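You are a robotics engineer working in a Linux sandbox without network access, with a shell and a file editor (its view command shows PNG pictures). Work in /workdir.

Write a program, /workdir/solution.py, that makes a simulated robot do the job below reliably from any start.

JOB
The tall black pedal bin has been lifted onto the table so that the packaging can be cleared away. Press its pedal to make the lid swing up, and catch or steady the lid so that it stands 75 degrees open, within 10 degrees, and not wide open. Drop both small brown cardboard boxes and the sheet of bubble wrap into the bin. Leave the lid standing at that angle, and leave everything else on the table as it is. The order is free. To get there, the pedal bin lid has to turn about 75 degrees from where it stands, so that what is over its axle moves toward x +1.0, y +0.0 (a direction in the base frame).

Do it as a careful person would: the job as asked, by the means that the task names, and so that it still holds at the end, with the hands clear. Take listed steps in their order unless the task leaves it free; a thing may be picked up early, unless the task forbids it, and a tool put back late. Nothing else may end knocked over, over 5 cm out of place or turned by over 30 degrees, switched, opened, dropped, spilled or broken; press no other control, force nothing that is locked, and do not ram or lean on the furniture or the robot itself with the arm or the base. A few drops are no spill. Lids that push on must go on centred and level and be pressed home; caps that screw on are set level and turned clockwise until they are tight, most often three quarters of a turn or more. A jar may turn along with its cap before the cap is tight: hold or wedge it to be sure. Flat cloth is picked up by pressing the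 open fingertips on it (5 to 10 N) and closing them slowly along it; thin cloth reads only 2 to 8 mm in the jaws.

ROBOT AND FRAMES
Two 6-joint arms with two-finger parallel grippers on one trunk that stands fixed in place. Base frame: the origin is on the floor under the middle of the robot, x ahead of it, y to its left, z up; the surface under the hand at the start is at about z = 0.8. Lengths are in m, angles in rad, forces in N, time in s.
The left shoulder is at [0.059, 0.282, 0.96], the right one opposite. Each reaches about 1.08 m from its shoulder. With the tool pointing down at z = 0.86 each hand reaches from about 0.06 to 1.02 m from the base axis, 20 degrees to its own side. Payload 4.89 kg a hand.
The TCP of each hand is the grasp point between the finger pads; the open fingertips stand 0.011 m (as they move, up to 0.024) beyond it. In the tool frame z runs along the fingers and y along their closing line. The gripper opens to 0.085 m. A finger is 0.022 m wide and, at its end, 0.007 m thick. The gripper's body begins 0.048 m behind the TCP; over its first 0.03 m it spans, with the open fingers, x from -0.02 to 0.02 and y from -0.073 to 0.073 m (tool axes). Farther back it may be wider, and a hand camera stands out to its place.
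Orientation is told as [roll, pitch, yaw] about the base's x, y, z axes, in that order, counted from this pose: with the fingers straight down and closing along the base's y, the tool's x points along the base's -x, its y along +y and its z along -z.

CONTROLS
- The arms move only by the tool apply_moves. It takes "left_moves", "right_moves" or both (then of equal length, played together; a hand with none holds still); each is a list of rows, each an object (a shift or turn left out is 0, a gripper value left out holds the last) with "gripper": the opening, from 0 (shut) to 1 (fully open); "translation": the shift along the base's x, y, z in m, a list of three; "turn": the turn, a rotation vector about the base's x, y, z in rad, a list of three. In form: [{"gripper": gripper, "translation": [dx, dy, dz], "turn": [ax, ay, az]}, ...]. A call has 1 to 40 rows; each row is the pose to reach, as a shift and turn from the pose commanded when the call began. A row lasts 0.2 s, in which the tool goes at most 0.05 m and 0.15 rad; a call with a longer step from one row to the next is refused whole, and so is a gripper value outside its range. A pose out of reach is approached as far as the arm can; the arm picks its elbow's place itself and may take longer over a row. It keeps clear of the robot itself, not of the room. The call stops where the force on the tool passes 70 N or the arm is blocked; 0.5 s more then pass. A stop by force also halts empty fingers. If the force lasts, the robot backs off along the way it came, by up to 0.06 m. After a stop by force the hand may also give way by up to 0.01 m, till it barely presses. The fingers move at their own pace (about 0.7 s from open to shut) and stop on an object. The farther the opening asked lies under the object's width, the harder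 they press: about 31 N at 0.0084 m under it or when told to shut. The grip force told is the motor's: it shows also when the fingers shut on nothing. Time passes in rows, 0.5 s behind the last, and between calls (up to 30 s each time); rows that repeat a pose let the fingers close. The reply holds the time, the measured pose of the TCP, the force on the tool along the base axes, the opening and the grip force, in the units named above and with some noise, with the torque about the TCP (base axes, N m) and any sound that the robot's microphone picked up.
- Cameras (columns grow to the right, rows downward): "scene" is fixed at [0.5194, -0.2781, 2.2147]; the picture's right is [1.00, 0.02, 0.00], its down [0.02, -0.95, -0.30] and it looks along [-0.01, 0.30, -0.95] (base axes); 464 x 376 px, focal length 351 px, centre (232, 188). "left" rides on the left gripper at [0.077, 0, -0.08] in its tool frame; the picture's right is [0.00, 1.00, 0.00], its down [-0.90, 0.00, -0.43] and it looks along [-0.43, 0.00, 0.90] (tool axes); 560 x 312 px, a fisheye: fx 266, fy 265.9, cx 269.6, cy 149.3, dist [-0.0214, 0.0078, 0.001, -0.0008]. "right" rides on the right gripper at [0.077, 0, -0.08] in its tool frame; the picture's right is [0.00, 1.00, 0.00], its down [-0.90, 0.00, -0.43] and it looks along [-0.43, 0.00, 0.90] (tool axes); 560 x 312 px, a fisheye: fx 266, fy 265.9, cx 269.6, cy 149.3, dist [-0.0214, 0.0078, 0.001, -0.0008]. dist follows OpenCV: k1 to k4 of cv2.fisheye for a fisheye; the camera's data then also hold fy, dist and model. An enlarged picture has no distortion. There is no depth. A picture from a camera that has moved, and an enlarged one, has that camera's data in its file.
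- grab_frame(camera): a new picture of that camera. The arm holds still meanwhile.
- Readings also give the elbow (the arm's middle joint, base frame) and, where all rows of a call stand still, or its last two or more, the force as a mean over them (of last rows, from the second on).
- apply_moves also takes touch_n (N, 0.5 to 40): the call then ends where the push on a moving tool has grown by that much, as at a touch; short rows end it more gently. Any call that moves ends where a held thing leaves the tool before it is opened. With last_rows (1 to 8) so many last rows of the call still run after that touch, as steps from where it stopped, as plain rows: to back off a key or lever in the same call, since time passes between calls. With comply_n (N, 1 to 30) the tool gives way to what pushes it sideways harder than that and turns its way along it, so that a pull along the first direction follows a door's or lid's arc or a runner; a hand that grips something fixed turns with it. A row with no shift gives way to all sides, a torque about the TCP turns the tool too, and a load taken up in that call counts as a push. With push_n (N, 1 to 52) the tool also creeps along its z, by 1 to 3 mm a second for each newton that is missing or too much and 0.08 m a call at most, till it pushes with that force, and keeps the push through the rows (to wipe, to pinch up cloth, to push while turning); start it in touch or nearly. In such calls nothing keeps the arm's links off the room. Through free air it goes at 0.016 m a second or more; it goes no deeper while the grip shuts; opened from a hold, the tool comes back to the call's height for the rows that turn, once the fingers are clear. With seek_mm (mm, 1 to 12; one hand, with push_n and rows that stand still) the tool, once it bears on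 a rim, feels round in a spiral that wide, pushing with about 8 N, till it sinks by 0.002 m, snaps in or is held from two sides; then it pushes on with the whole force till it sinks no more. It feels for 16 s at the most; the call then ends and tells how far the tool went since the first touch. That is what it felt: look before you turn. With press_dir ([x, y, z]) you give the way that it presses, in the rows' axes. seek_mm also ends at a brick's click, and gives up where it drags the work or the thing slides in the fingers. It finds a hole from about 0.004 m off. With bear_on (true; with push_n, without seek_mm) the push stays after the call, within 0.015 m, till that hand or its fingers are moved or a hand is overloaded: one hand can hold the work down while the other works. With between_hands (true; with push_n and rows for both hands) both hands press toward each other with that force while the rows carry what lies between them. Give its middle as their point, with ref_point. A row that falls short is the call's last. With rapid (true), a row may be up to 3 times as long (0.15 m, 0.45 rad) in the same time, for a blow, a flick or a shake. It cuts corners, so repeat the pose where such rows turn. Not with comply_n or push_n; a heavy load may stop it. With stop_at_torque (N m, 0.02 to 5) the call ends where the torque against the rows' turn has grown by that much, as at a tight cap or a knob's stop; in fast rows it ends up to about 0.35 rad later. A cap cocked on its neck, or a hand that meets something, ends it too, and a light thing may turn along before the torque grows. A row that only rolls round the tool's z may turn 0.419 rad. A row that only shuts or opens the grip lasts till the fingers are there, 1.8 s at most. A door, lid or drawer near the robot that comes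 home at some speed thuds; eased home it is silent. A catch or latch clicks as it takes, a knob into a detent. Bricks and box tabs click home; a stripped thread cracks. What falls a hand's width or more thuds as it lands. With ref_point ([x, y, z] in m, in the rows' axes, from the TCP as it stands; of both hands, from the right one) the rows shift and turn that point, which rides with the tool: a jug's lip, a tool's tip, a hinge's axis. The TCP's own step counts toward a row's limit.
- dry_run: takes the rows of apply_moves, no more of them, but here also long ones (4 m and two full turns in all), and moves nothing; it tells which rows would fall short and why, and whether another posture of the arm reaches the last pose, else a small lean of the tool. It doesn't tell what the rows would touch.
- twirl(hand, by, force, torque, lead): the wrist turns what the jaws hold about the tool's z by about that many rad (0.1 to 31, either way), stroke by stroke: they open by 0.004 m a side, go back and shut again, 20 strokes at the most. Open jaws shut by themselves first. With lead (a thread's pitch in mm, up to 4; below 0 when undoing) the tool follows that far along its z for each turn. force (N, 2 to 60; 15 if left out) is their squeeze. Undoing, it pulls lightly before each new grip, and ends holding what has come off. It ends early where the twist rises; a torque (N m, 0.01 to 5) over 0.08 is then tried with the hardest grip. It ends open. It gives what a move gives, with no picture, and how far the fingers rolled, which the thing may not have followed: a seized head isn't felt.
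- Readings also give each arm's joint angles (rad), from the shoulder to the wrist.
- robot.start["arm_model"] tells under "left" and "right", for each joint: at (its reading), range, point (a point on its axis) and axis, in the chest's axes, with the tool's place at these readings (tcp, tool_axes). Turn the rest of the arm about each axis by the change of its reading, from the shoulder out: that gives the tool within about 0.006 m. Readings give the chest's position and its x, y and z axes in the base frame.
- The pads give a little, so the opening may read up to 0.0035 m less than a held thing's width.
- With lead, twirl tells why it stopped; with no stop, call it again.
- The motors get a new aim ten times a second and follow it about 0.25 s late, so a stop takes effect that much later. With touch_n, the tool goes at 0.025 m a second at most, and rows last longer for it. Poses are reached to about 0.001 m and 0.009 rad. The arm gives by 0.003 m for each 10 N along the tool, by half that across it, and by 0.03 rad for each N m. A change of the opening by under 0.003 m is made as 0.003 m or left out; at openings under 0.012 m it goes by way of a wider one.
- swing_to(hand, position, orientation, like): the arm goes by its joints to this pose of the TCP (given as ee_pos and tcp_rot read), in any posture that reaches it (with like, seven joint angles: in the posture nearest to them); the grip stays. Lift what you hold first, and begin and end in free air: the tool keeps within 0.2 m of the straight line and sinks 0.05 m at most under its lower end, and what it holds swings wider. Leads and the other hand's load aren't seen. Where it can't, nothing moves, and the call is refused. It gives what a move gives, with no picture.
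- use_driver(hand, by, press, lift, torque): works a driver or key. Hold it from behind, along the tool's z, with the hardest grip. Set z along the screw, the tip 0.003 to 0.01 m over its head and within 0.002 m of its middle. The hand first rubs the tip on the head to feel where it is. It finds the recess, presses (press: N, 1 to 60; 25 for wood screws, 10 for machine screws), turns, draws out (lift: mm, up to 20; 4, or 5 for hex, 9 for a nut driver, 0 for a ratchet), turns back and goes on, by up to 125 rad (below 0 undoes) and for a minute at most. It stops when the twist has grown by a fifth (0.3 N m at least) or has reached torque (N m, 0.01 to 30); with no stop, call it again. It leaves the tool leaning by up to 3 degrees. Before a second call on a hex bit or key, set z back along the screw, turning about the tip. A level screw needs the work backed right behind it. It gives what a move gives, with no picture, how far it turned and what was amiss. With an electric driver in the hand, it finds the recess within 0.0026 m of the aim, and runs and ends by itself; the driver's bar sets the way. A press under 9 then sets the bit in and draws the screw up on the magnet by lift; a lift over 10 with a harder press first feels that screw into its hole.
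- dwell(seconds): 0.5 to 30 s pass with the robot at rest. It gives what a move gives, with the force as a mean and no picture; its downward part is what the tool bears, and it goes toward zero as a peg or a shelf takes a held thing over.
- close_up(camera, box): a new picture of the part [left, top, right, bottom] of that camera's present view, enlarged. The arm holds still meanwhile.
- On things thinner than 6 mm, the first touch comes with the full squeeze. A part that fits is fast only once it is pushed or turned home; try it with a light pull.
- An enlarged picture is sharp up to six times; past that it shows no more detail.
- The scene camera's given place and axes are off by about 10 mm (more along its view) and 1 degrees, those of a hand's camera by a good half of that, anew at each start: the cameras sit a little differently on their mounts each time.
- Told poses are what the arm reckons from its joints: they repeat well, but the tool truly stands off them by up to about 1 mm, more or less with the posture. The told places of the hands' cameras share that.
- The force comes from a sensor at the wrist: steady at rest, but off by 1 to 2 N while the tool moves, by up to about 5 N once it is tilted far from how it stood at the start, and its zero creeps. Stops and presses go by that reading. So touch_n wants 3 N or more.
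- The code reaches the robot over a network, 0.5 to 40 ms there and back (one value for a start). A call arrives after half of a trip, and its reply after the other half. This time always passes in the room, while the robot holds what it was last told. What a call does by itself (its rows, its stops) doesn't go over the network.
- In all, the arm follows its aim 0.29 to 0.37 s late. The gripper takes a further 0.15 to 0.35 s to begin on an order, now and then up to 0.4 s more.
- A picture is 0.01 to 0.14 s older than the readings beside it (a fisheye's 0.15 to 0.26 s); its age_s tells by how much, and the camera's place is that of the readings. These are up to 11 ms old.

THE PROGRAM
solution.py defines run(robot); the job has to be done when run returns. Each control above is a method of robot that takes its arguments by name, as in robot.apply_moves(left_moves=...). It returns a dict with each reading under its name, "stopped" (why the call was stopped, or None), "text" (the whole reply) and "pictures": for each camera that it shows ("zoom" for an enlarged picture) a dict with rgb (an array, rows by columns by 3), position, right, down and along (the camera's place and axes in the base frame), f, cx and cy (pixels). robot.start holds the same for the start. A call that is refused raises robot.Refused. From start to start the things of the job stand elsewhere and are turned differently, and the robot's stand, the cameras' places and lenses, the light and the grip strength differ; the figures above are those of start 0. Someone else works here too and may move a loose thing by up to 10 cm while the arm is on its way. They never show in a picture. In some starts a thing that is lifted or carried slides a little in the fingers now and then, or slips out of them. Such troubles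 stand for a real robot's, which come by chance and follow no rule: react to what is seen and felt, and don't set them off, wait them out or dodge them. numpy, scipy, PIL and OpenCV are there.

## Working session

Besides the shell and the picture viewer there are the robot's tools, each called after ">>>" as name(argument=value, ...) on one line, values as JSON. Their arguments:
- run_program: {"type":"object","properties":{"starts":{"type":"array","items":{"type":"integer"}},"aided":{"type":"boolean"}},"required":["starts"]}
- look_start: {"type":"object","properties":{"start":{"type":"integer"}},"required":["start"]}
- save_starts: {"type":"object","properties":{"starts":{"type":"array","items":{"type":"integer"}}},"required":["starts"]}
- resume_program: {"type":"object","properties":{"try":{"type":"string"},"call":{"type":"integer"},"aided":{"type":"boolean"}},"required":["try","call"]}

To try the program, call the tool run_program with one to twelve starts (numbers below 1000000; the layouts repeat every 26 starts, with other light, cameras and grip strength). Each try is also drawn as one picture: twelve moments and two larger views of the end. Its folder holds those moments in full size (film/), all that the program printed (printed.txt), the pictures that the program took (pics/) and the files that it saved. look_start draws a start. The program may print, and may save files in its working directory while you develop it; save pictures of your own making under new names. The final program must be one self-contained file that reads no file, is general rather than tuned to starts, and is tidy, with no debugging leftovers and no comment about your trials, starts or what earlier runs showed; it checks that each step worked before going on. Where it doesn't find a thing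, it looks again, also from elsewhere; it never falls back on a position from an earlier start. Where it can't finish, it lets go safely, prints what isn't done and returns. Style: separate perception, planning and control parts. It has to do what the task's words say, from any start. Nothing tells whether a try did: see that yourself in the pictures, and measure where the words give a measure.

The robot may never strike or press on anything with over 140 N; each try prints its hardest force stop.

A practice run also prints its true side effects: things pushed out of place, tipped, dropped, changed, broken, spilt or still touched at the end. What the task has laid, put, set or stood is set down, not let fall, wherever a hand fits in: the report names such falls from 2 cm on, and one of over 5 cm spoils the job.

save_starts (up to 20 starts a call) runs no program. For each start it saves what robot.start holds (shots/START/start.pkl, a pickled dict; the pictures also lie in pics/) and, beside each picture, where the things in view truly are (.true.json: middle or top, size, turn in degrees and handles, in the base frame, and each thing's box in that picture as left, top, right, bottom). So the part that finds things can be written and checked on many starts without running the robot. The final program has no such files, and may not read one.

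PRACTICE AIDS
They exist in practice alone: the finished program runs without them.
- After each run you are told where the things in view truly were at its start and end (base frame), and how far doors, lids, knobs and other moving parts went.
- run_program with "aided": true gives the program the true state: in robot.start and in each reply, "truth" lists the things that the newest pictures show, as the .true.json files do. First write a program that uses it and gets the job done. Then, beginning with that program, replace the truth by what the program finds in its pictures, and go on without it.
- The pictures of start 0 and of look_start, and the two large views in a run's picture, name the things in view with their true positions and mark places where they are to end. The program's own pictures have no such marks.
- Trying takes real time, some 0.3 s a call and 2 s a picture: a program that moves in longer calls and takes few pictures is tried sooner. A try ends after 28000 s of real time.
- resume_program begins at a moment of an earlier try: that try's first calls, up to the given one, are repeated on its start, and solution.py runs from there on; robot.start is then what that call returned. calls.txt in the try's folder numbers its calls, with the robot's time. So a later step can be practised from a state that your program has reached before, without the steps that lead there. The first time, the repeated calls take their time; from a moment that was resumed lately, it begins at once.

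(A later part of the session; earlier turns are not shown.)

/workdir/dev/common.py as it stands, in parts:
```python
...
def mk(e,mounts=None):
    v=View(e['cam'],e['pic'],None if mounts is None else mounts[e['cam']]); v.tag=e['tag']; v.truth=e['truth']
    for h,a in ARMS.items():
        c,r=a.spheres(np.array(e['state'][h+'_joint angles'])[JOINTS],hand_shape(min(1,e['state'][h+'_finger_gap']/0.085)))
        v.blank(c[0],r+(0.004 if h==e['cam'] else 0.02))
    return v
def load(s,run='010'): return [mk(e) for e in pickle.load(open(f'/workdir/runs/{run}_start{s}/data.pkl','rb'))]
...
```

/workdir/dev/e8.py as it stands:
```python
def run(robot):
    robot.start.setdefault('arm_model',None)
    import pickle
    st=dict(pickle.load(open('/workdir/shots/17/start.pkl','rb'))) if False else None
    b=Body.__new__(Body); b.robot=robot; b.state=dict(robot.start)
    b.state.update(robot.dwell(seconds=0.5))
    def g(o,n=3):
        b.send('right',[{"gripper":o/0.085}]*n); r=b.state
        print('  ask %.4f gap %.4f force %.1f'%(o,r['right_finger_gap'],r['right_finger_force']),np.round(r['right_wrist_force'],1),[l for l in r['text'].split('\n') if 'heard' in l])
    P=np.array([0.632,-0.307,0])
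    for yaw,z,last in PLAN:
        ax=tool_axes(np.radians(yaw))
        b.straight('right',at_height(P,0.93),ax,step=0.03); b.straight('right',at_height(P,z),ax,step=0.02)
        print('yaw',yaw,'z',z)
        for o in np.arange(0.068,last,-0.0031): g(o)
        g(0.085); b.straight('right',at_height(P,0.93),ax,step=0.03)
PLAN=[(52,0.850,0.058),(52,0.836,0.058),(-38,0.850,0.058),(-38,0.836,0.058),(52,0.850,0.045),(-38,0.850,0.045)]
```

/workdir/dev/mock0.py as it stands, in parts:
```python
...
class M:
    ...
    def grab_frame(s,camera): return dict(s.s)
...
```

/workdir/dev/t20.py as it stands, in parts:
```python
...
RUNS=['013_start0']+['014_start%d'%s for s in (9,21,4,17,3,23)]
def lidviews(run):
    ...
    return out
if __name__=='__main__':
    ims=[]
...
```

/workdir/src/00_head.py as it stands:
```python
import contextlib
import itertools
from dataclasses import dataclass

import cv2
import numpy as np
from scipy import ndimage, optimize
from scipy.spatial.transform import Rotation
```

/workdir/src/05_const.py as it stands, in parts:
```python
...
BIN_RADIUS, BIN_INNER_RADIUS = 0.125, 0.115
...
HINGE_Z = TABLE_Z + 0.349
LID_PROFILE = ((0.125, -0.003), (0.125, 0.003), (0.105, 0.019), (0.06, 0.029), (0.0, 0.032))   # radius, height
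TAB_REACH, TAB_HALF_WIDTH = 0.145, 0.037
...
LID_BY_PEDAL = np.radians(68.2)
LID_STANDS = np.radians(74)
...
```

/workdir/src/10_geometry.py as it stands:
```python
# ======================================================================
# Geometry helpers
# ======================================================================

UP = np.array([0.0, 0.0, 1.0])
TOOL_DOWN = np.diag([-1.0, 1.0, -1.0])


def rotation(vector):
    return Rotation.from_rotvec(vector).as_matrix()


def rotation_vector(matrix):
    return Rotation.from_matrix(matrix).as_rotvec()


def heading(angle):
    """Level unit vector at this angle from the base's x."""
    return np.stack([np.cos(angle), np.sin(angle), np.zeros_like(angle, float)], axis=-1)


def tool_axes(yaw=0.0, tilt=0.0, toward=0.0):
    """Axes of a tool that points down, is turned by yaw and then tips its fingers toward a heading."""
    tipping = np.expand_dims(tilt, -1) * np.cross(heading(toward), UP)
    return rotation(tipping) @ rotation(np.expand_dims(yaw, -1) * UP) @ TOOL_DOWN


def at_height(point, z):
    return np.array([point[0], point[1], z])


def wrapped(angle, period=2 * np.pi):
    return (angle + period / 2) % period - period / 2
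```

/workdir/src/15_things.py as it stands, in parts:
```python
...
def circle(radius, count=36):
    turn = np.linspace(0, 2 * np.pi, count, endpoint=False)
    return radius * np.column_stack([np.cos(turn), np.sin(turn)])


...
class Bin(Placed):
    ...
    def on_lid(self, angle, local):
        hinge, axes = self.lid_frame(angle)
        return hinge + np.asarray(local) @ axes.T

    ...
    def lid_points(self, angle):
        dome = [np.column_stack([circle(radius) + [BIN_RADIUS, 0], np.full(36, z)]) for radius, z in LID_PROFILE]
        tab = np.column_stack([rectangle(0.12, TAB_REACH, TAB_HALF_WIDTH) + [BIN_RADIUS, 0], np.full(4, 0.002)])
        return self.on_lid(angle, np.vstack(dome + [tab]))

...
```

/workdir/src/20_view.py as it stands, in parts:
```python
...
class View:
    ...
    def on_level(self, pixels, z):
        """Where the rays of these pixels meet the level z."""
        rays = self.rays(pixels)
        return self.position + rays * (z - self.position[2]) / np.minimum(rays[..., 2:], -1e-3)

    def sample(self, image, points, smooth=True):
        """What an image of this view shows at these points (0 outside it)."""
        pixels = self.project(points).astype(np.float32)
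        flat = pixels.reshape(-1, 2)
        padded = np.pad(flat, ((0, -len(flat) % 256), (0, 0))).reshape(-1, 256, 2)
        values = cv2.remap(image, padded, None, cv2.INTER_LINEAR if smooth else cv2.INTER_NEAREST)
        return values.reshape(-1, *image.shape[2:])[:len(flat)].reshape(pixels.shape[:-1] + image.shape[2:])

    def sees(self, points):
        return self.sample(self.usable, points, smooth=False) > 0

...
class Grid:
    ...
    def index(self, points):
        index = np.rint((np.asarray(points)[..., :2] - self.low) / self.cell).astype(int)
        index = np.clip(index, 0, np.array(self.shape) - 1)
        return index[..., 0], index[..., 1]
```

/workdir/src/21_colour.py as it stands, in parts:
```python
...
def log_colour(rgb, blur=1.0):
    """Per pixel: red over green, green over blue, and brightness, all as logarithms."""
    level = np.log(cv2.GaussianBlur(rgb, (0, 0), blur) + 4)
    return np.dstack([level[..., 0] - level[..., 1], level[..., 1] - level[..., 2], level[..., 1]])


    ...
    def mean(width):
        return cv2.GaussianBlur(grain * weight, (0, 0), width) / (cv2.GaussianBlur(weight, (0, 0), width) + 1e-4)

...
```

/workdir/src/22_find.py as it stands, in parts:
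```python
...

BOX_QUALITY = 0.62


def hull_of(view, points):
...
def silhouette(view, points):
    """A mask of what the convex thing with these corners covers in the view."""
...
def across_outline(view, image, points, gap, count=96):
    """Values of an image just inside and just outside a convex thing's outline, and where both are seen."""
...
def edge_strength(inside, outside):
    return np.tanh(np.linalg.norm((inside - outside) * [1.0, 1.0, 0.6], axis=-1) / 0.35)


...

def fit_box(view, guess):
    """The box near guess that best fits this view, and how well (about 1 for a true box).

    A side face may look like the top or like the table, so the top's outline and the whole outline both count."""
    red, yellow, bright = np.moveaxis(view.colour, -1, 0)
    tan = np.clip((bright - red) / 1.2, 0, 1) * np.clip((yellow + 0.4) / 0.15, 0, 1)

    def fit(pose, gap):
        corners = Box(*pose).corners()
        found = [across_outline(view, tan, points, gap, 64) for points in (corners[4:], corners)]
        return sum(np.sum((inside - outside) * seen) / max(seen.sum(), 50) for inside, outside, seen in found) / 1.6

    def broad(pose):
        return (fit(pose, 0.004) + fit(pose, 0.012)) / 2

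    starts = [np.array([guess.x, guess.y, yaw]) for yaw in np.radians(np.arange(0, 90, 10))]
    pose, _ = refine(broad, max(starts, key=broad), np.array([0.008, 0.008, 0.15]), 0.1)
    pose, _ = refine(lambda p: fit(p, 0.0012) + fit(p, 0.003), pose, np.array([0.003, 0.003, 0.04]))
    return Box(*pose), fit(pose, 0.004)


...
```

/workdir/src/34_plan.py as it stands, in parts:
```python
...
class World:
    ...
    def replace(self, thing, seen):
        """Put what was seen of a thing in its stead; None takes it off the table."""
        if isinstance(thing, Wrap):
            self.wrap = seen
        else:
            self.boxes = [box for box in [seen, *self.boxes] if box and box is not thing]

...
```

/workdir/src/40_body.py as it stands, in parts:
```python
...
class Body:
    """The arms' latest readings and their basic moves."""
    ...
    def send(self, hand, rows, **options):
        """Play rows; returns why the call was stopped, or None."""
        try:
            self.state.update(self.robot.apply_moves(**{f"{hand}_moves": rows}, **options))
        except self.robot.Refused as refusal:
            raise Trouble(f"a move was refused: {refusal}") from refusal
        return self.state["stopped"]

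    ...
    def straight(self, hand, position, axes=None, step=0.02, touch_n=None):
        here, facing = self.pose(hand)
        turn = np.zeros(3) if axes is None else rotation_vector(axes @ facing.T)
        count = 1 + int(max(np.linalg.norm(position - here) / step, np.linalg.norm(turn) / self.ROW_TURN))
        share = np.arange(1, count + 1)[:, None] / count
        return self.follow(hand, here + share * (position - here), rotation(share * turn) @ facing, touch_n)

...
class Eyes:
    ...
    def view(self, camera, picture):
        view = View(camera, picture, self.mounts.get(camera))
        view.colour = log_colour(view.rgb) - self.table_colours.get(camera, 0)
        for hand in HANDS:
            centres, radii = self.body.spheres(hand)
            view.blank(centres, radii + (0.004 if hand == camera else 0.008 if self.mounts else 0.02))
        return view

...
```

>>> resume_program(try="014_start17", call=70)

```text
start 17: the program ran to its end; ended at 261 s after 57 calls; force stops 0; side effects: none; picture: runs/016_start17/film.png
truly, at the start (base frame, m): pedal middle [0.798, 0.036, 0.839], turned to -0.0 degrees (shut 0.0, open 6.0); pedal bin lid middle [0.773, 0.183, 1.163], turned to -0.0 degrees (shut 0.0, open 94.0); tamper box middle [0.632, -0.307, 0.834], turned 52.0 degrees; pedal bin middle [0.773, 0.184, 0.972], turned 10.0 degrees; bubble wrap middle [0.694, -0.069, 0.803], its own corners [[0.645, 0.028, 0.809], [0.647, -0.167, 0.809], [0.753, -0.17, 0.803], [0.745, 0.029, 0.803]], 100% lying open; basket box middle [0.37, -0.146, 0.832], turned 81.0 degrees; brew lever middle [0.647, 0.57, 1.048], turned to -0.0 degrees (shut 0.0, open 62.0); tamper box lid middle [0.629, -0.304, 0.868], turned to -0.0 degrees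 (shut 0.0, open 150.0); espresso cup middle [0.575, 0.36, 0.828], turned 180.0 degrees; basket box lid middle [0.366, -0.145, 0.864], turned to -0.0 degrees (shut 0.0, open 150.0); tamper cap middle [0.61, -0.48, 0.858], turned -90.0 degrees; espresso cup middle [0.59, 0.45, 0.828], turned 110.0 degrees
truly, at the end (base frame, m): pedal middle [0.798, 0.036, 0.839], turned to -0.0 degrees (shut 0.0, open 6.0); pedal bin lid middle [0.753, 0.303, 1.276], turned to 81.6 degrees (shut 0.0, open 94.0); tamper box middle [0.632, -0.307, 0.834], turned 52.0 degrees; pedal bin middle [0.773, 0.184, 0.972], turned 10.0 degrees; bubble wrap middle [0.694, -0.069, 0.803], its own corners [[0.645, 0.028, 0.809], [0.647, -0.167, 0.809], [0.753, -0.17, 0.803], [0.745, 0.029, 0.803]], 100% lying open; basket box middle [0.813, 0.172, 0.856], turned 38.0 degrees; tamper box lid middle [0.629, -0.304, 0.868], turned to -0.0 degrees (shut 0.0, open 150.0); tamper cap middle [0.61, -0.48, 0.858], turned -90.0 degrees; coffee tamper middle [0.61, -0.48, 0.831], turned -90.0 degrees; tamping mat middle [0.61, -0.48, 0.803], turned -86.0 degrees; teaspoon middle [0.765, -0.51, 0.807], turned -10.0 degrees; marker pen middle [0.909, -0.304, 0.805], turned 121.0 degrees; latte cup middle [0.806, -0.079, 0.839], turned -90.0 degrees; marker cap middle [0.952, -0.278, 0.805], turned 121.0 degrees; sugar bowl middle [0.79, -0.595, 0.82], turned -90.0 degrees; cotton cord middle [0.976, -0.339, 0.805]
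truly, parts that move: pedal turns from 0 (shut) to 6 (open) degrees: -0 at the start, -0 to 6.5 on the way, -0 at the end; pedal bin lid turns from 0 (shut) to 94 (open) degrees: -0 at the start, -0 to 81.6 on the way, 81.6 at the end; brew lever turns from 0 (shut) to 62 (open) degrees: -0 at the start, -0 to -0 on the way, -0 at the end; tamper box lid turns from 0 (shut) to 150 (open) degrees: -0 at the start, -0 to 0.7 on the way, -0 at the end; basket box lid turns from 0 (shut) to 150 (open) degrees: -0 at the start, -0 to -0 on the way, -0 at the end; steam knob turns from 0 (shut) to 120 (open) degrees: 0 at the start, 0 to 0 on the way, 0 at the end; steam wand turns from 0 (shut) to 55 (open) degrees: -0 at the start, -0 to -0 on the way, -0 at the end
yaw 52 z 0.85
  ask 0.0680 gap 0.0683 force 0.0 [-0.9 -0.5 -0.1] []
  ask 0.0649 gap 0.0660 force 1.7 [-1.1 -0.5 -0.6] []
  ask 0.0618 gap 0.0653 force 15.7 [-0.9 -0.3  0.6] []
  ask 0.0587 gap 0.0653 force 23.9 [-1.  -0.1  0. ] []
  ask 0.0850 gap 0.0848 force 0.1 [-0.9 -0.3 -0.5] []
yaw 52 z 0.836
  ask 0.0680 gap 0.0686 force 4.2 [-0.7  0.3 -0.4] []
  ask 0.0649 gap 0.0686 force 18.8 [-0.9  0.5 -0.5] []
  ask 0.0618 gap 0.0686 force 39.5 [-1.1  0.2 -0.6] []
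  ask 0.0587 gap 0.0686 force 39.1 [-0.8  0.3 -0.4] []
  ask 0.0850 gap 0.0851 force 0.1 [-1.   0.2 -0.8] []
yaw -38 z 0.85
  ask 0.0680 gap 0.0683 force 0.0 [-0.9 -0.4  0.1] []
  ask 0.0649 gap 0.0667 force 5.4 [-0.9 -0.1  0.3] []
  ask 0.0618 gap 0.0667 force 22.3 [-0.5 -0.2  0.5] []
  ask 0.0587 gap 0.0667 force 40.9 [-0.8 -0.3  0.2] []
  ask 0.0850 gap 0.0851 force 0.1 [-0.7 -0.2  0.1] []
yaw -38 z 0.836
  ask 0.0680 gap 0.0700 force 5.3 [-0.3  0.2  0.2] []
  ask 0.0649 gap 0.0700 force 22.8 [-0.8  0.4 -0.4] []
  ask 0.0618 gap 0.0700 force 40.0 [-1.   0.2  2. ] []
  ask 0.0587 gap 0.0696 force 39.5 [-1.1  0.4  1.8] []
  ask 0.0850 gap 0.0851 force 0.1 [-0.5  0.   0. ] []
yaw 52 z 0.85
  ask 0.0680 gap 0.0680 force 0.1 [-0.3  0.1 -0.4] []
  ask 0.0649 gap 0.0657 force 1.5 [ 0.   0.2 -0.4] []
  ask 0.0618 gap 0.0653 force 17.0 [-0.1  0.1  0.1] []
  ask 0.0587 gap 0.0653 force 24.5 [-0.1  0.  -0.7] []
  ask 0.0556 gap 0.0653 force 40.7 [-0.2 -0.2 -0.1] []
  ask 0.0525 gap 0.0653 force 40.4 [ 0.  -0.1 -0.4] []
  ask 0.0494 gap 0.0653 force 40.6 [-0.1 -0.1 -0.4] []
  ask 0.0463 gap 0.0653 force 40.9 [-0.2 -0.3 -0.4] []
  ask 0.0850 gap 0.0851 force 0.1 [-0.4  0.  -0.3] []
yaw -38 z 0.85
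  ask 0.0680 gap 0.0680 force 0.0 [-0.2  0.1 -0.3] []
  ask 0.0649 gap 0.0667 force 5.8 [-0.3  0.1  0.4] []
  ask 0.0618 gap 0.0667 force 22.4 [-0.8 -0.3  2.4] []
  ask 0.0587 gap 0.0667 force 40.5 [-0.8  0.   2.4] []
  ask 0.0556 gap 0.0667 force 40.2 [-0.7 -0.1  2.1] []
  ask 0.0525 gap 0.0667 force 40.8 [-0.6  0.   2.3] []
  ask 0.0494 gap 0.0667 force 40.4 [-0.5 -0.3  2.4] []
  ask 0.0463 gap 0.0667 force 40.0 [-0.4 -0.1  2.4] []
  ask 0.0850 gap 0.0851 force 0.1 [-0.4  0.3 -0.3] []
```

```bash
cd /workdir && sed -i 's/P=np.array(\[0.632,-0.307,0\])/P=np.array([0.628,-0.250,0])/; s/^PLAN=.*/PLAN=[(23,0.849,0.058),(-67,0.849,0.058),(23,0.849,0.05),(-67,0.849,0.05),(-67,0.836,0.055),(23,0.836,0.055)]/' dev/e8.py && cat src/00_head.py src/05_const.py src/10_geometry.py src/30_kin.py src/40_body.py dev/e8.py > solution.py
```

```text
(no output)
```

>>> resume_program(try="014_start17", call=121)

```text
start 17: the program ran to its end; ended at 367 s after 55 calls; force stops 0; side effects: none; picture: runs/017_start17/film.png
truly, at the start (base frame, m): pedal middle [0.798, 0.036, 0.839], turned to -0.0 degrees (shut 0.0, open 6.0); pedal bin lid middle [0.773, 0.183, 1.163], turned to -0.0 degrees (shut 0.0, open 94.0); tamper box middle [0.632, -0.307, 0.834], turned 52.0 degrees; pedal bin middle [0.773, 0.184, 0.972], turned 10.0 degrees; bubble wrap middle [0.694, -0.069, 0.803], its own corners [[0.645, 0.028, 0.809], [0.647, -0.167, 0.809], [0.753, -0.17, 0.803], [0.745, 0.029, 0.803]], 100% lying open; basket box middle [0.37, -0.146, 0.832], turned 81.0 degrees; brew lever middle [0.647, 0.57, 1.048], turned to -0.0 degrees (shut 0.0, open 62.0); tamper box lid middle [0.629, -0.304, 0.868], turned to -0.0 degrees (shut 0.0, open 150.0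); espresso cup middle [0.575, 0.36, 0.828], turned 180.0 degrees; basket box lid middle [0.366, -0.145, 0.864], turned to -0.0 degrees (shut 0.0, open 150.0); tamper cap middle [0.61, -0.48, 0.858], turned -90.0 degrees; espresso cup middle [0.59, 0.45, 0.828], turned 110.0 degrees
truly, at the end (base frame, m): pedal middle [0.798, 0.036, 0.839], turned to -0.0 degrees (shut 0.0, open 6.0); pedal bin lid middle [0.753, 0.303, 1.276], turned to 81.6 degrees (shut 0.0, open 94.0); tamper box middle [0.048, -0.419, 0.033], turned -99.0 degrees; pedal bin middle [0.773, 0.184, 0.972], turned 10.0 degrees; bubble wrap middle [0.694, -0.069, 0.803], its own corners [[0.645, 0.028, 0.809], [0.647, -0.167, 0.809], [0.753, -0.17, 0.803], [0.745, 0.029, 0.803]], 100% lying open; basket box middle [0.813, 0.172, 0.856], turned 38.0 degrees; tamper cap middle [0.61, -0.48, 0.858], turned -90.0 degrees; coffee tamper middle [0.61, -0.48, 0.831], turned -90.0 degrees; tamping mat middle [0.61, -0.48, 0.803], turned -86.0 degrees; latte cup middle [0.806, -0.079, 0.839], turned -90.0 degrees; marker pen middle [0.909, -0.304, 0.805], turned 121.0 degrees; teaspoon middle [0.765, -0.51, 0.807], turned -10.0 degrees; marker cap middle [0.952, -0.278, 0.805], turned 121.0 degrees; cotton cord middle [0.976, -0.339, 0.805]; sugar bowl middle [0.79, -0.595, 0.82], turned -90.0 degrees; shallow basket middle [0.953, -0.453, 0.811], turned -90.0 degrees
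truly, parts that move: pedal turns from 0 (shut) to 6 (open) degrees: -0 at the start, -0 to -0 on the way, -0 at the end; pedal bin lid turns from 0 (shut) to 94 (open) degrees: -0 at the start, -0 to 81.6 on the way, 81.6 at the end; brew lever turns from 0 (shut) to 62 (open) degrees: -0 at the start, -0 to -0 on the way, -0 at the end; tamper box lid turns from 0 (shut) to 150 (open) degrees: -0 at the start, -0 to 0.1 on the way, -0 at the end; basket box lid turns from 0 (shut) to 150 (open) degrees: -0 at the start, -0 to -0 on the way, -0 at the end
yaw 23 z 0.849
  ask 0.0680 gap 0.0680 force 0.0 [ 0.6 -0.3 -0.5] []
  ask 0.0649 gap 0.0647 force 0.1 [ 0.9 -0.4 -0.4] []
  ask 0.0618 gap 0.0620 force 0.1 [ 0.6  0.  -0.4] []
  ask 0.0587 gap 0.0587 force 0.0 [ 0.8 -0.2 -0.5] []
  ask 0.0850 gap 0.0848 force 0.1 [ 0.6 -0.4 -0.6] []
yaw -67 z 0.849
  ask 0.0680 gap 0.0680 force 0.1 [-1.1 -0.3 -0.5] []
  ask 0.0649 gap 0.0647 force 0.0 [-1.  -0.4 -0.3] []
  ask 0.0618 gap 0.0620 force 0.1 [-0.8 -0.3 -0.4] []
  ask 0.0587 gap 0.0587 force 0.0 [-0.9 -0.4 -0.1] []
  ask 0.0850 gap 0.0848 force 0.0 [-0.8 -0.3 -0.5] []
yaw 23 z 0.849
  ask 0.0680 gap 0.0680 force 0.0 [-0.8  0.1 -0.7] []
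  ask 0.0649 gap 0.0647 force 0.0 [-0.9  0.1 -0.5] []
  ask 0.0618 gap 0.0620 force 0.0 [-1.   0.  -0.5] []
  ask 0.0587 gap 0.0587 force 0.0 [-1.2  0.3 -0.5] []
  ask 0.0556 gap 0.0561 force 0.0 [-1.   0.1 -0.5] []
  ask 0.0525 gap 0.0528 force 0.1 [-0.9  0.3 -0.4] []
  ask 0.0850 gap 0.0848 force 0.1 [-1.2  0.  -0.7] []
yaw -67 z 0.849
  ask 0.0680 gap 0.0680 force 0.1 [-0.4 -0.6  0.1] []
  ask 0.0649 gap 0.0647 force 0.0 [ 0.  -0.6  0.1] []
  ask 0.0618 gap 0.0620 force 0.1 [-0.5 -0.4 -0.1] []
  ask 0.0587 gap 0.0587 force 0.2 [-0.3 -0.7 -0.1] []
  ask 0.0556 gap 0.0561 force 0.0 [-0.3 -0.8  0. ] []
  ask 0.0525 gap 0.0528 force 0.0 [-0.2 -0.5 -0.1] []
  ask 0.0850 gap 0.0851 force 0.0 [-0.2 -1.   0. ] []
yaw -67 z 0.836
  ask 0.0680 gap 0.0683 force 0.1 [-0.4  0.5 -0.3] []
  ask 0.0649 gap 0.0653 force 0.1 [-0.5  0.5 -0.1] []
  ask 0.0618 gap 0.0624 force 0.0 [-0.3  0.6 -0.1] []
  ask 0.0587 gap 0.0591 force 0.0 [-0.2  0.5  0. ] []
  ask 0.0556 gap 0.0564 force 0.2 [-0.2  0.3 -0.4] []
  ask 0.0850 gap 0.0851 force 0.0 [-0.1  0.4  0. ] []
yaw 23 z 0.836
  ask 0.0680 gap 0.0683 force 0.0 [ 0.1 -0.7  0.2] []
  ask 0.0649 gap 0.0653 force 0.1 [ 0.  -0.4  0.2] []
  ask 0.0618 gap 0.0624 force 0.0 [ 0.1 -0.6  0.2] []
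  ask 0.0587 gap 0.0591 force 0.1 [-0.1 -0.4  0.3] []
  ask 0.0556 gap 0.0561 force 0.1 [-0.1 -0.5  0.3] []
  ask 0.0850 gap 0.0851 force 0.0 [-0.2 -0.6  0.5] []
```

```bash
cd /workdir && cat > dev/e9.py <<'E'
def run(robot):
    b=Body.__new__(Body); b.robot=robot; b.state=dict(robot.start)
    b.state.update(robot.dwell(seconds=0.5))
    def g(o,n=3):
        b.send('right',[{"gripper":o/0.085}]*n); r=b.state
        print('  ask %.4f gap %.4f force %.1f'%(o,r['right_finger_gap'],r['right_finger_force']),np.round(r['right_wrist_force'],1),[l for l in r['text'].split('\n') if 'heard' in l])
    P=np.array([0.632,-0.307,0.834])
    def A(yaw,t): return tool_axes(np.radians(yaw))@rotation([0,np.radians(t),0])
    ax=A(-38,40); G=P-0.024*ax[:,2]
    b.straight('right',G-0.09*ax[:,2],ax,step=0.03); b.straight('right',G,ax); g(0.060)
    b.straight('right',G+0.03*UP,ax); ax=A(-38,-50); G=P-0.024*ax[:,2]
    b.straight('right',G+0.03*UP,ax); b.straight('right',G,ax,step=0.005); g(0.085); b.straight('right',G-0.09*ax[:,2],ax)
    robot.grab_frame(camera='right')
    for yaw,t,z,asks in PLAN:
        ax=A(yaw,t); G=at_height(P,z)
        b.straight('right',G-0.09*ax[:,2],ax,step=0.03); b.straight('right',G,ax,step=0.02)
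        print('yaw',yaw,'tilt',t,'z',z)
        for o in asks: g(o)
        g(0.085); b.straight('right',G-0.09*ax[:,2],ax,step=0.03)
S=[0.062,0.0589,0.0558]
PLAN=[(-38,0,0.849,S),(52,0,0.849,S),(52,0,0.849,[0.051]),(-38,0,0.849,[0.051]),(-38,19,0.852,S),(-38,-19,0.852,S),(-38,19,0.852,[0.051]),(-38,-19,0.852,[0.051]),(-38,0,0.836,[0.051]),(-38,19,0.836,[0.051]),(-38,-19,0.836,[0.051])]
E
cat src/00_head.py src/05_const.py src/10_geometry.py src/30_kin.py src/40_body.py dev/e9.py > solution.py
```

```text
(no output)
```

>>> resume_program(try="014_start17", call=70)

```text
start 17: the program ran to its end; ended at 307 s after 73 calls; force stops 0; side effects: tamper box broken; picture: runs/018_start17/film.png
truly, at the start (base frame, m): pedal middle [0.798, 0.036, 0.839], turned to -0.0 degrees (shut 0.0, open 6.0); pedal bin lid middle [0.773, 0.183, 1.163], turned to -0.0 degrees (shut 0.0, open 94.0); tamper box middle [0.632, -0.307, 0.834], turned 52.0 degrees; pedal bin middle [0.773, 0.184, 0.972], turned 10.0 degrees; bubble wrap middle [0.694, -0.069, 0.803], its own corners [[0.645, 0.028, 0.809], [0.647, -0.167, 0.809], [0.753, -0.17, 0.803], [0.745, 0.029, 0.803]], 100% lying open; basket box middle [0.37, -0.146, 0.832], turned 81.0 degrees; brew lever middle [0.647, 0.57, 1.048], turned to -0.0 degrees (shut 0.0, open 62.0); tamper box lid middle [0.629, -0.304, 0.868], turned to -0.0 degrees (shut 0.0, open 150.0); espresso cup middle [0.575, 0.36, 0.828], turned 180.0 degrees; basket box lid middle [0.366, -0.145, 0.864], turned to -0.0 degrees (shut 0.0, open 150.0); tamper cap middle [0.61, -0.48, 0.858], turned -90.0 degrees; espresso cup middle [0.59, 0.45, 0.828], turned 110.0 degrees
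truly, at the end (base frame, m): pedal middle [0.798, 0.036, 0.839], turned to -0.0 degrees (shut 0.0, open 6.0); pedal bin lid middle [0.753, 0.303, 1.276], turned to 81.6 degrees (shut 0.0, open 94.0); tamper box middle [0.632, -0.308, 0.833], turned 52.0 degrees; pedal bin middle [0.773, 0.184, 0.972], turned 10.0 degrees; bubble wrap middle [0.694, -0.069, 0.803], its own corners [[0.645, 0.028, 0.809], [0.647, -0.167, 0.809], [0.753, -0.17, 0.803], [0.745, 0.029, 0.803]], 100% lying open; basket box middle [0.813, 0.172, 0.856], turned 38.0 degrees; tamper box lid middle [0.606, -0.287, 0.829], turned to 0.1 degrees (shut 0.0, open 150.0); tamper cap middle [0.61, -0.48, 0.858], turned -90.0 degrees; coffee tamper middle [0.61, -0.48, 0.831], turned -90.0 degrees; tamping mat middle [0.61, -0.48, 0.803], turned -86.0 degrees; latte cup middle [0.806, -0.079, 0.839], turned -90.0 degrees; teaspoon middle [0.765, -0.51, 0.807], turned -10.0 degrees; marker pen middle [0.909, -0.304, 0.805], turned 121.0 degrees; marker cap middle [0.952, -0.278, 0.805], turned 121.0 degrees; sugar bowl middle [0.79, -0.595, 0.82], turned -90.0 degrees; cotton cord middle [0.976, -0.339, 0.805]
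truly, parts that move: pedal turns from 0 (shut) to 6 (open) degrees: -0 at the start, -0 to -0 on the way, -0 at the end; pedal bin lid turns from 0 (shut) to 94 (open) degrees: -0 at the start, -0 to 81.6 on the way, 81.6 at the end; brew lever turns from 0 (shut) to 62 (open) degrees: -0 at the start, -0 to -0 on the way, -0 at the end; tamper box lid turns from 0 (shut) to 150 (open) degrees: -0 at the start, -0.1 to 0.1 on the way, 0.1 at the end; basket box lid turns from 0 (shut) to 150 (open) degrees: -0 at the start, -0 to -0 on the way, -0 at the end
  ask 0.0600 gap 0.0667 force 24.7 [ 0.7 -0.9 -1.6] []
  ask 0.0850 gap 0.0851 force 0.1 [-2.2  1.3  1.8] []
yaw -38 tilt 0 z 0.849
  ask 0.0620 gap 0.0660 force 15.3 [-0.6  0.2  0. ] []
  ask 0.0589 gap 0.0637 force 23.7 [-1.2  0.3  3. ] []
  ask 0.0558 gap 0.0604 force 19.2 [-1.5  0.2  4.9] ['heard: crack']
  ask 0.0850 gap 0.0851 force 0.2 [-0.3  0.3 -0.1] []
yaw 52 tilt 0 z 0.849
  ask 0.0620 gap 0.0693 force 33.2 [-1.1  0.3 -0.4] []
  ask 0.0589 gap 0.0693 force 41.0 [-1.1  0.2 -0.5] []
  ask 0.0558 gap 0.0693 force 42.2 [-0.7  0.2 -0.3] []
  ask 0.0850 gap 0.0848 force 0.2 [-1.   0.4 -0.7] []
yaw 52 tilt 0 z 0.849
  ask 0.0510 gap 0.0693 force 41.7 [-0.2  0.1  0.2] []
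  ask 0.0850 gap 0.0848 force 0.1 [-0.5  0.5 -0.5] []
yaw -38 tilt 0 z 0.849
  ask 0.0510 gap 0.0578 force 24.9 [-0.5  0.   2.4] []
  ask 0.0850 gap 0.0851 force 0.0 [ 0.1  0.2 -0.1] []
yaw -38 tilt 19 z 0.852
  ask 0.0620 gap 0.0624 force 0.1 [-0.2 -0.6 -0.4] []
  ask 0.0589 gap 0.0591 force 0.1 [-0.5 -0.7 -0.4] []
  ask 0.0558 gap 0.0584 force 5.9 [-0.4 -0.8 -0.4] []
  ask 0.0850 gap 0.0848 force 0.1 [-0.5 -0.7 -0.8] []
yaw -38 tilt -19 z 0.852
  ask 0.0620 gap 0.0620 force 0.1 [-1.   0.6 -0.1] []
  ask 0.0589 gap 0.0591 force 0.4 [-1.1  0.6 -0.1] []
  ask 0.0558 gap 0.0581 force 9.8 [-1.2  0.8  0.3] []
  ask 0.0850 gap 0.0851 force 0.1 [-0.7  0.8  0.4] []
yaw -38 tilt 19 z 0.852
  ask 0.0510 gap 0.0578 force 24.1 [ 0.1 -0.5 -1.1] []
  ask 0.0850 gap 0.0851 force 0.1 [ 0.2 -0.7 -0.2] []
yaw -38 tilt -19 z 0.852
  ask 0.0510 gap 0.0578 force 24.4 [-1.2  0.3  0.1] []
  ask 0.0850 gap 0.0851 force 0.0 [-0.6  0.3 -0.1] []
yaw -38 tilt 0 z 0.836
  ask 0.0510 gap 0.0571 force 35.1 [-1.3 -0.2  2.9] []
  ask 0.0850 gap 0.0851 force 0.0 [-0.9 -0.7  0. ] []
yaw -38 tilt 19 z 0.836
  ask 0.0510 gap 0.0607 force 34.3 [ 0.5 -0.7  1.5] []
  ask 0.0850 gap 0.0848 force 0.0 [ 0.5 -0.8 -0.7] []
yaw -38 tilt -19 z 0.836
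  ask 0.0510 gap 0.0607 force 34.8 [-1.7  0.8  2.3] []
  ask 0.0850 gap 0.0851 force 0.1 [-0.9  0.8  0. ] []
```

```bash
cd /workdir && cat > dev/t21.py <<'E'
exec(open('/workdir/dev/t20.py').read().split("if __name__")[0])
L=[x+(r,) for r in RUNS for x in lidviews(r)]
def sc(v,b,a,gap=0.002):
    i,o,seen=across_outline(v,v.colour,b.lid_points(a),gap,200)
    return np.sum(edge_strength(i,o)*seen*np.clip((o[:,0]-i[:,0])/0.2,0,1))/max(seen.sum(),60)
sub=[x for x in L if 'push' not in x[3] and not x[3].startswith('drop')]
sub=[x for i,x in enumerate(sub) if i==0 or x[4]!=sub[i-1][4] or abs(x[2]-sub[i-1][2])>0.02]
def prof(p): return ((p[0],p[1]),(p[0],p[2]),(0.115,p[3]),(0.095,p[4]),(0.06,p[5]),(0.02,p[6]))
def tot(p):
    global LID_PROFILE
    LID_PROFILE=prof(p)
    return np.mean([max(sc(v,b,a+np.radians(d),0.0015) for d in (-1,-.5,0,.5,1)) for v,b,a,*_ in sub])
p=np.array([0.125,-0.003,0.003,0.012,0.022,0.029,0.032]); print(len(sub),tot(p))
for it in range(3):
    for k in range(7):
        c=[(tot(p+np.eye(7)[k]*d),d) for d in np.array([-3,-1.5,0,1.5,3])*0.001/(1+it)]
        p[k]+=max(c)[1]
    print(p,tot(p))
E
time python3 dev/t21.py
```

```text
17 0.28219862592889283
[ 0.125 -0.003  0.006  0.015  0.025  0.032  0.035] 0.38582033618946415
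[ 0.1242 -0.0037  0.0053  0.0158  0.0265  0.0335  0.0365] 0.4138254280050193
[ 0.1237 -0.0027  0.0063  0.0163  0.0265  0.0345  0.0375] 0.4280228896511015
real	0m4.342s
user	0m3.951s
sys	0m0.476s
```

```bash
cd /workdir && python3 - <<'E'
import re
p='src/05_const.py'; s=open(p).read()
s=re.sub(r'LID_PROFILE = .*\n','LID_PROFILE = ((0.124, -0.003), (0.124, 0.006), (0.115, 0.016), (0.095, 0.026), (0.06, 0.034), (0.02, 0.037))\n',s)
s=s.replace('LID_PROFILE =','# The lid\'s dome as (radius, height) pairs.\nLID_PROFILE =')
open(p,'w').write(s)
p='src/22_find.py'; s=open(p).read()
new='''def lid_score(view, pedal_bin, angle, gap):
    """How well the lid at this angle fits the view (up to 1), and the share of its outline that is seen."""
    points = pedal_bin.lid_points(angle)
    inside, outside, seen = across_outline(view, view.colour, points, gap, 160)
    greyer = np.clip(0.4 + (outside[:, 0] - inside[:, 0]) / 0.3, 0, 1)
    face = pedal_bin.on_lid(angle, [[BIN_RADIUS + x, y, 0.015] for r in (0.04, 0.08, 0.105) for x, y in circle(r, 16)])
    warm = (view.sample(view.colour, face)[:, 0] > -0.15) & view.sees(face)
    return np.sum(edge_strength(inside, outside) * greyer * seen) / max(seen.sum(), 50) - warm.mean(), seen.mean()


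def fit_lid(view, pedal_bin):
    """The lid's angle from its outline beyond the bin's mouth: 0 if it is down, None if too much is hidden."""
    view.usable[silhouette(view, pedal_bin.at(circle(BIN_RADIUS + 0.006), HINGE_Z))] = 0
    angles = np.radians(np.arange(30, 96, 1.0))
    scores, shares = np.transpose([lid_score(view, pedal_bin, angle, 0.004) for angle in angles])
    if scores.max() < LID_QUALITY:
        return 0.0 if shares[angles > LID_BY_PEDAL].min() > 0.4 else None
    angles = angles[np.argmax(scores)] + np.radians(np.arange(-2, 2.01, 0.1))
    scores = [lid_score(view, pedal_bin, angle, 0.002)[0] for angle in angles]
    return angles[np.argmax(ndimage.gaussian_filter1d(scores, 2))]


def fit_box(view, guess):'''
s=s.replace('def fit_box(view, guess):',new).replace('BOX_QUALITY = 0.62\n','BOX_QUALITY = 0.62\nLID_QUALITY = 0.35\n')
open(p,'w').write(s)
E
cat > dev/t22.py <<'E'
exec(open('/workdir/dev/t20.py').read().split("if __name__")[0])
if len(sys.argv)>1: RUNS=sys.argv[1:]
for r in RUNS:
    out=[]
    for v,b,a,tag in lidviews(r):
        f=fit_lid(v,b); A=np.radians(np.arange(30,96,1.0)); S=np.array([lid_score(v,b,x,0.004) for x in A]); k=np.argmin(abs(A-a))
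        out.append('%s %.1f:%s q%.2f/%.2f s%.1f'%(tag[0],np.degrees(a),'None' if f is None else '%+.1f'%np.degrees(f-a),S[abs(A-a)<0.04,0].max(),S[abs(A-a)>0.08,0].max(),S[k,1]))
    print(r,' | '.join(out))
    D=pickle.load(open(f'/workdir/runs/{r}/data.pkl','rb')); St=pickle.load(open(f'/workdir/runs/{r}/state.pkl','rb'))
    for e in D:
        if 'find_bin' in e['tag']:
            v=mk(e,St['mounts']); v.colour=log_colour(v.rgb)-St['colours']['scene'].astype(np.float32); f=fit_lid(v,b); print('   shut:',f,np.array([lid_score(v,b,x,0.004) for x in A]).max(0))
E
time python3 dev/t22.py
```

```text
013_start0 o 68.2:+0.5 q0.83/0.28 s0.7 | o 76.6:+0.6 q0.84/0.24 s0.8 | o 80.7:+0.5 q0.88/0.26 s0.8 | o 81.2:+0.5 q0.88/0.26 s0.8 | l 81.3:+0.5 q0.84/0.22 s0.8 | d 81.3:+0.5 q0.85/0.23 s0.8 | l 81.3:+0.5 q0.84/0.24 s0.8 | d 81.3:+0.4 q0.83/0.19 s0.6 | l 81.3:+0.5 q0.84/0.22 s0.8 | d 81.3:+0.5 q0.84/0.24 s0.8 | l 81.3:+0.4 q0.84/0.23 s0.8
   shut: 0.0 [0.1961 0.8063]
014_start9 o 63.7:+0.2 q0.92/0.27 s0.7 | o 76.6:+0.3 q0.92/0.21 s0.7 | o 80.8:+0.2 q0.95/0.23 s0.7 | o 81.3:+0.2 q0.94/0.20 s0.7 | l 81.3:+0.2 q0.93/0.27 s0.8 | l 81.3:+0.2 q0.93/0.27 s0.8 | d 81.3:+0.2 q0.92/0.20 s0.7 | l 81.3:+0.2 q0.92/0.27 s0.8 | d 81.3:+0.2 q0.91/0.27 s0.8 | l 81.3:+0.2 q0.92/0.26 s0.8 | d 81.3:+0.2 q0.92/0.16 s0.7 | l 81.2:+0.3 q0.92/0.27 s0.8
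   shut: None [0.1634 0.825 ]
014_start21 o 61.1:+1.9 q0.72/0.50 s0.6 | o 68.2:+1.0 q0.71/0.42 s0.6 | o 75.4:+0.1 q0.61/0.46 s0.6 | o 79.4:+0.5 q0.68/0.43 s0.6 | o 81.4:-0.1 q0.70/0.30 s0.6 | l 81.4:-0.0 q0.71/0.25 s0.7 | d 81.4:-0.1 q0.69/0.26 s0.7 | l 81.4:-0.0 q0.70/0.26 s0.7 | d 81.4:-0.0 q0.68/0.26 s0.7 | l 81.4:-0.0 q0.71/0.26 s0.7 | d 81.4:-0.0 q0.68/0.26 s0.7 | l 81.3:+0.1 q0.71/0.25 s0.7
   shut: 0.0 [0.1984 0.7125]
014_start4 o 61.7:+0.3 q0.63/0.32 s0.8 | o 68.2:+0.4 q0.49/0.21 s0.8 | o 76.5:+0.3 q0.62/0.37 s0.3 | o 80.8:+1.3 q0.63/0.53 s0.3 | o 81.4:+0.5 q0.67/0.61 s0.3 | l 81.4:+0.5 q0.71/0.48 s0.9 | d 81.4:+0.5 q0.65/0.54 s0.6 | l 81.4:+0.5 q0.71/0.47 s0.9 | d 81.4:+0.5 q0.70/0.47 s0.9 | l 81.4:+0.5 q0.70/0.46 s0.9 | d 81.4:+0.5 q0.60/0.56 s0.5 | l 81.4:+0.5 q0.70/0.45 s0.9
   shut: 0.8377580409572782 [0.3978 0.8313]
014_start17 o 61.7:+1.0 q0.91/0.48 s0.6 | o 68.2:+0.7 q0.88/0.40 s0.6 | o 75.9:+0.4 q0.84/0.26 s0.6 | o 79.8:+0.5 q0.87/0.15 s0.6 | o 81.6:+0.4 q0.88/0.16 s0.6 | l 81.6:+0.3 q0.89/0.18 s0.8 | d 81.6:+0.3 q0.89/0.18 s0.8 | l 81.6:+0.3 q0.89/0.18 s0.8 | l 81.6:+0.3 q0.89/0.18 s0.8 | l 81.6:+0.3 q0.89/0.18 s0.8 | l 81.6:+0.3 q0.89/0.18 s0.8 | d 81.6:+0.3 q0.89/0.18 s0.8 | l 81.6:+0.3 q0.89/0.18 s0.8 | d 81.6:+0.3 q0.89/0.18 s0.8 | l 81.6:+0.3 q0.89/0.18 s0.8 | l 81.6:+0.3 q0.89/0.18 s0.8 | l 81.6:+0.3 q0.89/0.18 s0.8
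   shut: 0.0 [0.0925 0.825 ]
014_start3 o 68.2:+0.9 q0.72/0.21 s0.8 | o 75.9:+0.6 q0.66/0.09 s0.8 | o 80.1:+0.4 q0.69/0.23 s0.8 | o 81.6:+0.2 q0.61/0.24 s0.8 | l 81.7:+0.3 q0.56/0.23 s0.8 | d 81.7:+0.2 q0.58/0.24 s0.8 | l 81.7:+0.2 q0.57/0.23 s0.8 | d 81.7:+0.2 q0.57/0.23 s0.8 | l 81.7:+0.2 q0.57/0.22 s0.8 | d 81.7:+0.2 q0.56/0.22 s0.8 | l 81.6:+0.3 q0.58/0.23 s0.8
   shut: 0.0 [0.0906 0.8375]
014_start23 o 65.4:+0.3 q0.62/0.12 s0.8 | o 76.0:+0.2 q0.50/0.32 s0.4 | o 80.0:+0.1 q0.51/0.33 s0.4 | o 81.7:+0.2 q0.53/0.37 s0.4 | l 81.7:+0.3 q0.63/0.26 s0.9 | d 81.7:+0.2 q0.65/0.27 s0.6 | l 81.7:+0.3 q0.62/0.25 s0.9 | d 81.7:+0.3 q0.57/0.25 s0.9 | l 81.7:+0.3 q0.62/0.25 s0.9 | d 81.7:+0.3 q0.61/0.26 s0.9 | l 81.7:+0.2 q0.62/0.24 s0.9
   shut: 0.0 [0.1747 0.8313]
real	0m8.460s
user	0m8.408s
sys	0m0.252s
```

```bash
cd /workdir && python3 - <<'E'
p='src/22_find.py'; s=open(p).read()
a=s.index('def lid_score'); b=s.index('def fit_box(view, guess):')
new='''def fit_lid(view, shut_view, pedal_bin):
    """The lid's angle from its outline beyond the bin's mouth: 0 if it is down, None if too much is hidden.

    shut_view is the same close-up with the lid down; what the open lid covers has changed since."""
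    view.usable &= shut_view.usable & ~silhouette(view, pedal_bin.at(circle(BIN_RADIUS + 0.006), HINGE_Z))
    drift = np.median(view.colour - shut_view.colour, axis=(0, 1))
    image = np.dstack([view.colour, edge_strength(view.colour - drift, shut_view.colour)]).astype(np.float32)

    def match(angle, gap):
        inside, outside, seen = across_outline(view, image, pedal_bin.lid_points(angle), gap, 160)
        edge = edge_strength(inside[:, :3], outside[:, :3]) * np.clip(0.4 + (outside[:, 0] - inside[:, 0]) / 0.3, 0, 1)
        return np.sum((edge + inside[:, 3] - outside[:, 3]) * seen) / max(seen.sum(), 40) / 2, seen.mean()

    angles = np.radians(np.arange(30, 96, 1.0))
    scores, shares = np.transpose([match(angle, 0.004) for angle in angles])
    DBG[:] = scores, shares
    if scores.max() < LID_QUALITY:
        return 0.0 if shares[angles > LID_STANDS].min() > 0.4 else None
    angles = angles[np.argmax(scores)] + np.radians(np.arange(-2, 2.01, 0.1))
    return angles[np.argmax(ndimage.gaussian_filter1d([match(angle, 0.002)[0] for angle in angles], 2))]


'''
open(p,'w').write(s[:a]+new+s[b:])
E
cat > dev/t22.py <<'E'
exec(open('/workdir/dev/t20.py').read().split("if __name__")[0])
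if len(sys.argv)>1: RUNS=sys.argv[1:]
DBG=[]
def ref(v,olds):
    px=np.indices(v.rgb.shape[:2]).transpose(1,2,0)[...,::-1]; P=v.on_level(px,1.2)
    class R: pass
    r=R(); r.colour=np.zeros_like(v.colour); r.usable=np.zeros_like(v.usable)
    for o in olds:
        o.usable[:2]=0;o.usable[-2:]=0;o.usable[:,:2]=0;o.usable[:,-2:]=0
        m=o.sees(P); r.colour[m]=o.sample(o.colour,P)[m]; r.usable[m]=1
    return r
for r in RUNS:
    out=[]
    D=pickle.load(open(f'/workdir/runs/{r}/data.pkl','rb')); St=pickle.load(open(f'/workdir/runs/{r}/state.pkl','rb'))
    olds=[mk(e,St['mounts']) for e in D if e['cam']=='scene' and e['tag'].startswith('survey')]
    for o in olds: o.colour=log_colour(o.rgb)-St['colours']['scene'].astype(np.float32)
    A=np.radians(np.arange(30,96,1.0))
    for v,b,a,tag in lidviews(r):
        f=fit_lid(v,ref(v,olds),b); S=np.transpose(DBG); k=np.argmin(abs(A-a))
        if a<0.3: out.append('shut %s %.2f'%(f,S[:,0].max())); continue
        out.append('%s%.1f:%s q%.2f/%.2f s%.1f'%(tag[0],np.degrees(a),'None' if f is None else '%+.1f'%np.degrees(f-a),S[abs(A-a)<0.04,0].max(),S[abs(A-a)>0.08,0].max(),S[k,1]))
    print(r,' | '.join(out[:7]))
    v=olds[-1]; print('   shut',fit_lid(v,ref(v,olds[:-1]),b),DBG[0].max())
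E
time python3 dev/t22.py
```

```text
013_start0 o68.2:+0.6 q0.70/0.13 s0.7 | o76.6:+0.7 q0.76/0.21 s0.8 | o80.7:+0.6 q0.78/0.17 s0.8 | o81.2:+0.6 q0.79/0.19 s0.8 | l81.3:+0.6 q0.76/0.23 s0.8 | d81.3:+0.6 q0.76/0.23 s0.8 | l81.3:+0.6 q0.76/0.23 s0.8
   shut 0.0 0.15764896087010388
014_start9 o63.7:+0.2 q0.83/0.16 s0.7 | o76.6:+0.5 q0.85/0.13 s0.7 | o80.8:+0.4 q0.85/0.15 s0.7 | o81.3:+0.5 q0.85/0.15 s0.7 | l81.3:+0.4 q0.84/0.25 s0.8 | l81.3:+0.4 q0.84/0.25 s0.8 | d81.3:+0.4 q0.85/0.22 s0.7
   shut None 0.11268128536872006
014_start21 o61.1:+1.9 q0.60/0.41 s0.6 | o68.2:+1.4 q0.58/0.29 s0.6 | o75.4:+0.2 q0.55/0.33 s0.6 | o79.4:+0.2 q0.56/0.29 s0.6 | o81.4:-0.0 q0.60/0.22 s0.6 | l81.4:-0.0 q0.65/0.19 s0.7 | d81.4:-0.0 q0.64/0.20 s0.7
   shut 0.0 0.14505968417521456
014_start4 o61.7:+0.4 q0.61/0.26 s0.8 | o68.2:+0.5 q0.59/0.21 s0.8 | o76.5:+0.5 q0.70/0.32 s0.3 | o80.8:+0.1 q0.63/0.44 s0.3 | o81.4:+0.2 q0.66/0.51 s0.3 | l81.4:+0.5 q0.65/0.38 s0.9 | d81.4:+0.4 q0.61/0.41 s0.6
   shut None 0.22187550889055052
014_start17 o61.7:+0.9 q0.86/0.44 s0.6 | o68.2:+0.6 q0.82/0.29 s0.6 | o75.9:+0.4 q0.79/0.18 s0.6 | o79.8:+0.5 q0.81/0.10 s0.6 | o81.6:+0.3 q0.81/0.09 s0.6 | l81.6:+0.2 q0.80/0.11 s0.8 | d81.6:+0.2 q0.80/0.11 s0.8
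   shut 0.0 0.087438844326358
014_start3 o68.2:+1.2 q0.72/0.17 s0.8 | o75.9:+0.8 q0.71/0.15 s0.8 | o80.1:+0.6 q0.71/0.22 s0.8 | o81.6:+0.5 q0.67/0.25 s0.8 | l81.7:+0.5 q0.66/0.25 s0.8 | d81.7:+0.5 q0.66/0.25 s0.8 | l81.7:+0.5 q0.65/0.24 s0.8
   shut 0.0 0.08923538828370502
014_start23 o65.4:+0.4 q0.65/0.18 s0.8 | o76.0:+0.4 q0.53/0.21 s0.4 | o80.0:+0.3 q0.52/0.23 s0.4 | o81.7:+0.3 q0.52/0.27 s0.4 | l81.7:+0.4 q0.63/0.25 s0.9 | d81.7:+0.4 q0.63/0.21 s0.6 | l81.7:+0.4 q0.62/0.24 s0.9
   shut 0.0 0.14154508478328964
real	0m11.631s
user	0m11.835s
sys	0m0.527s
```

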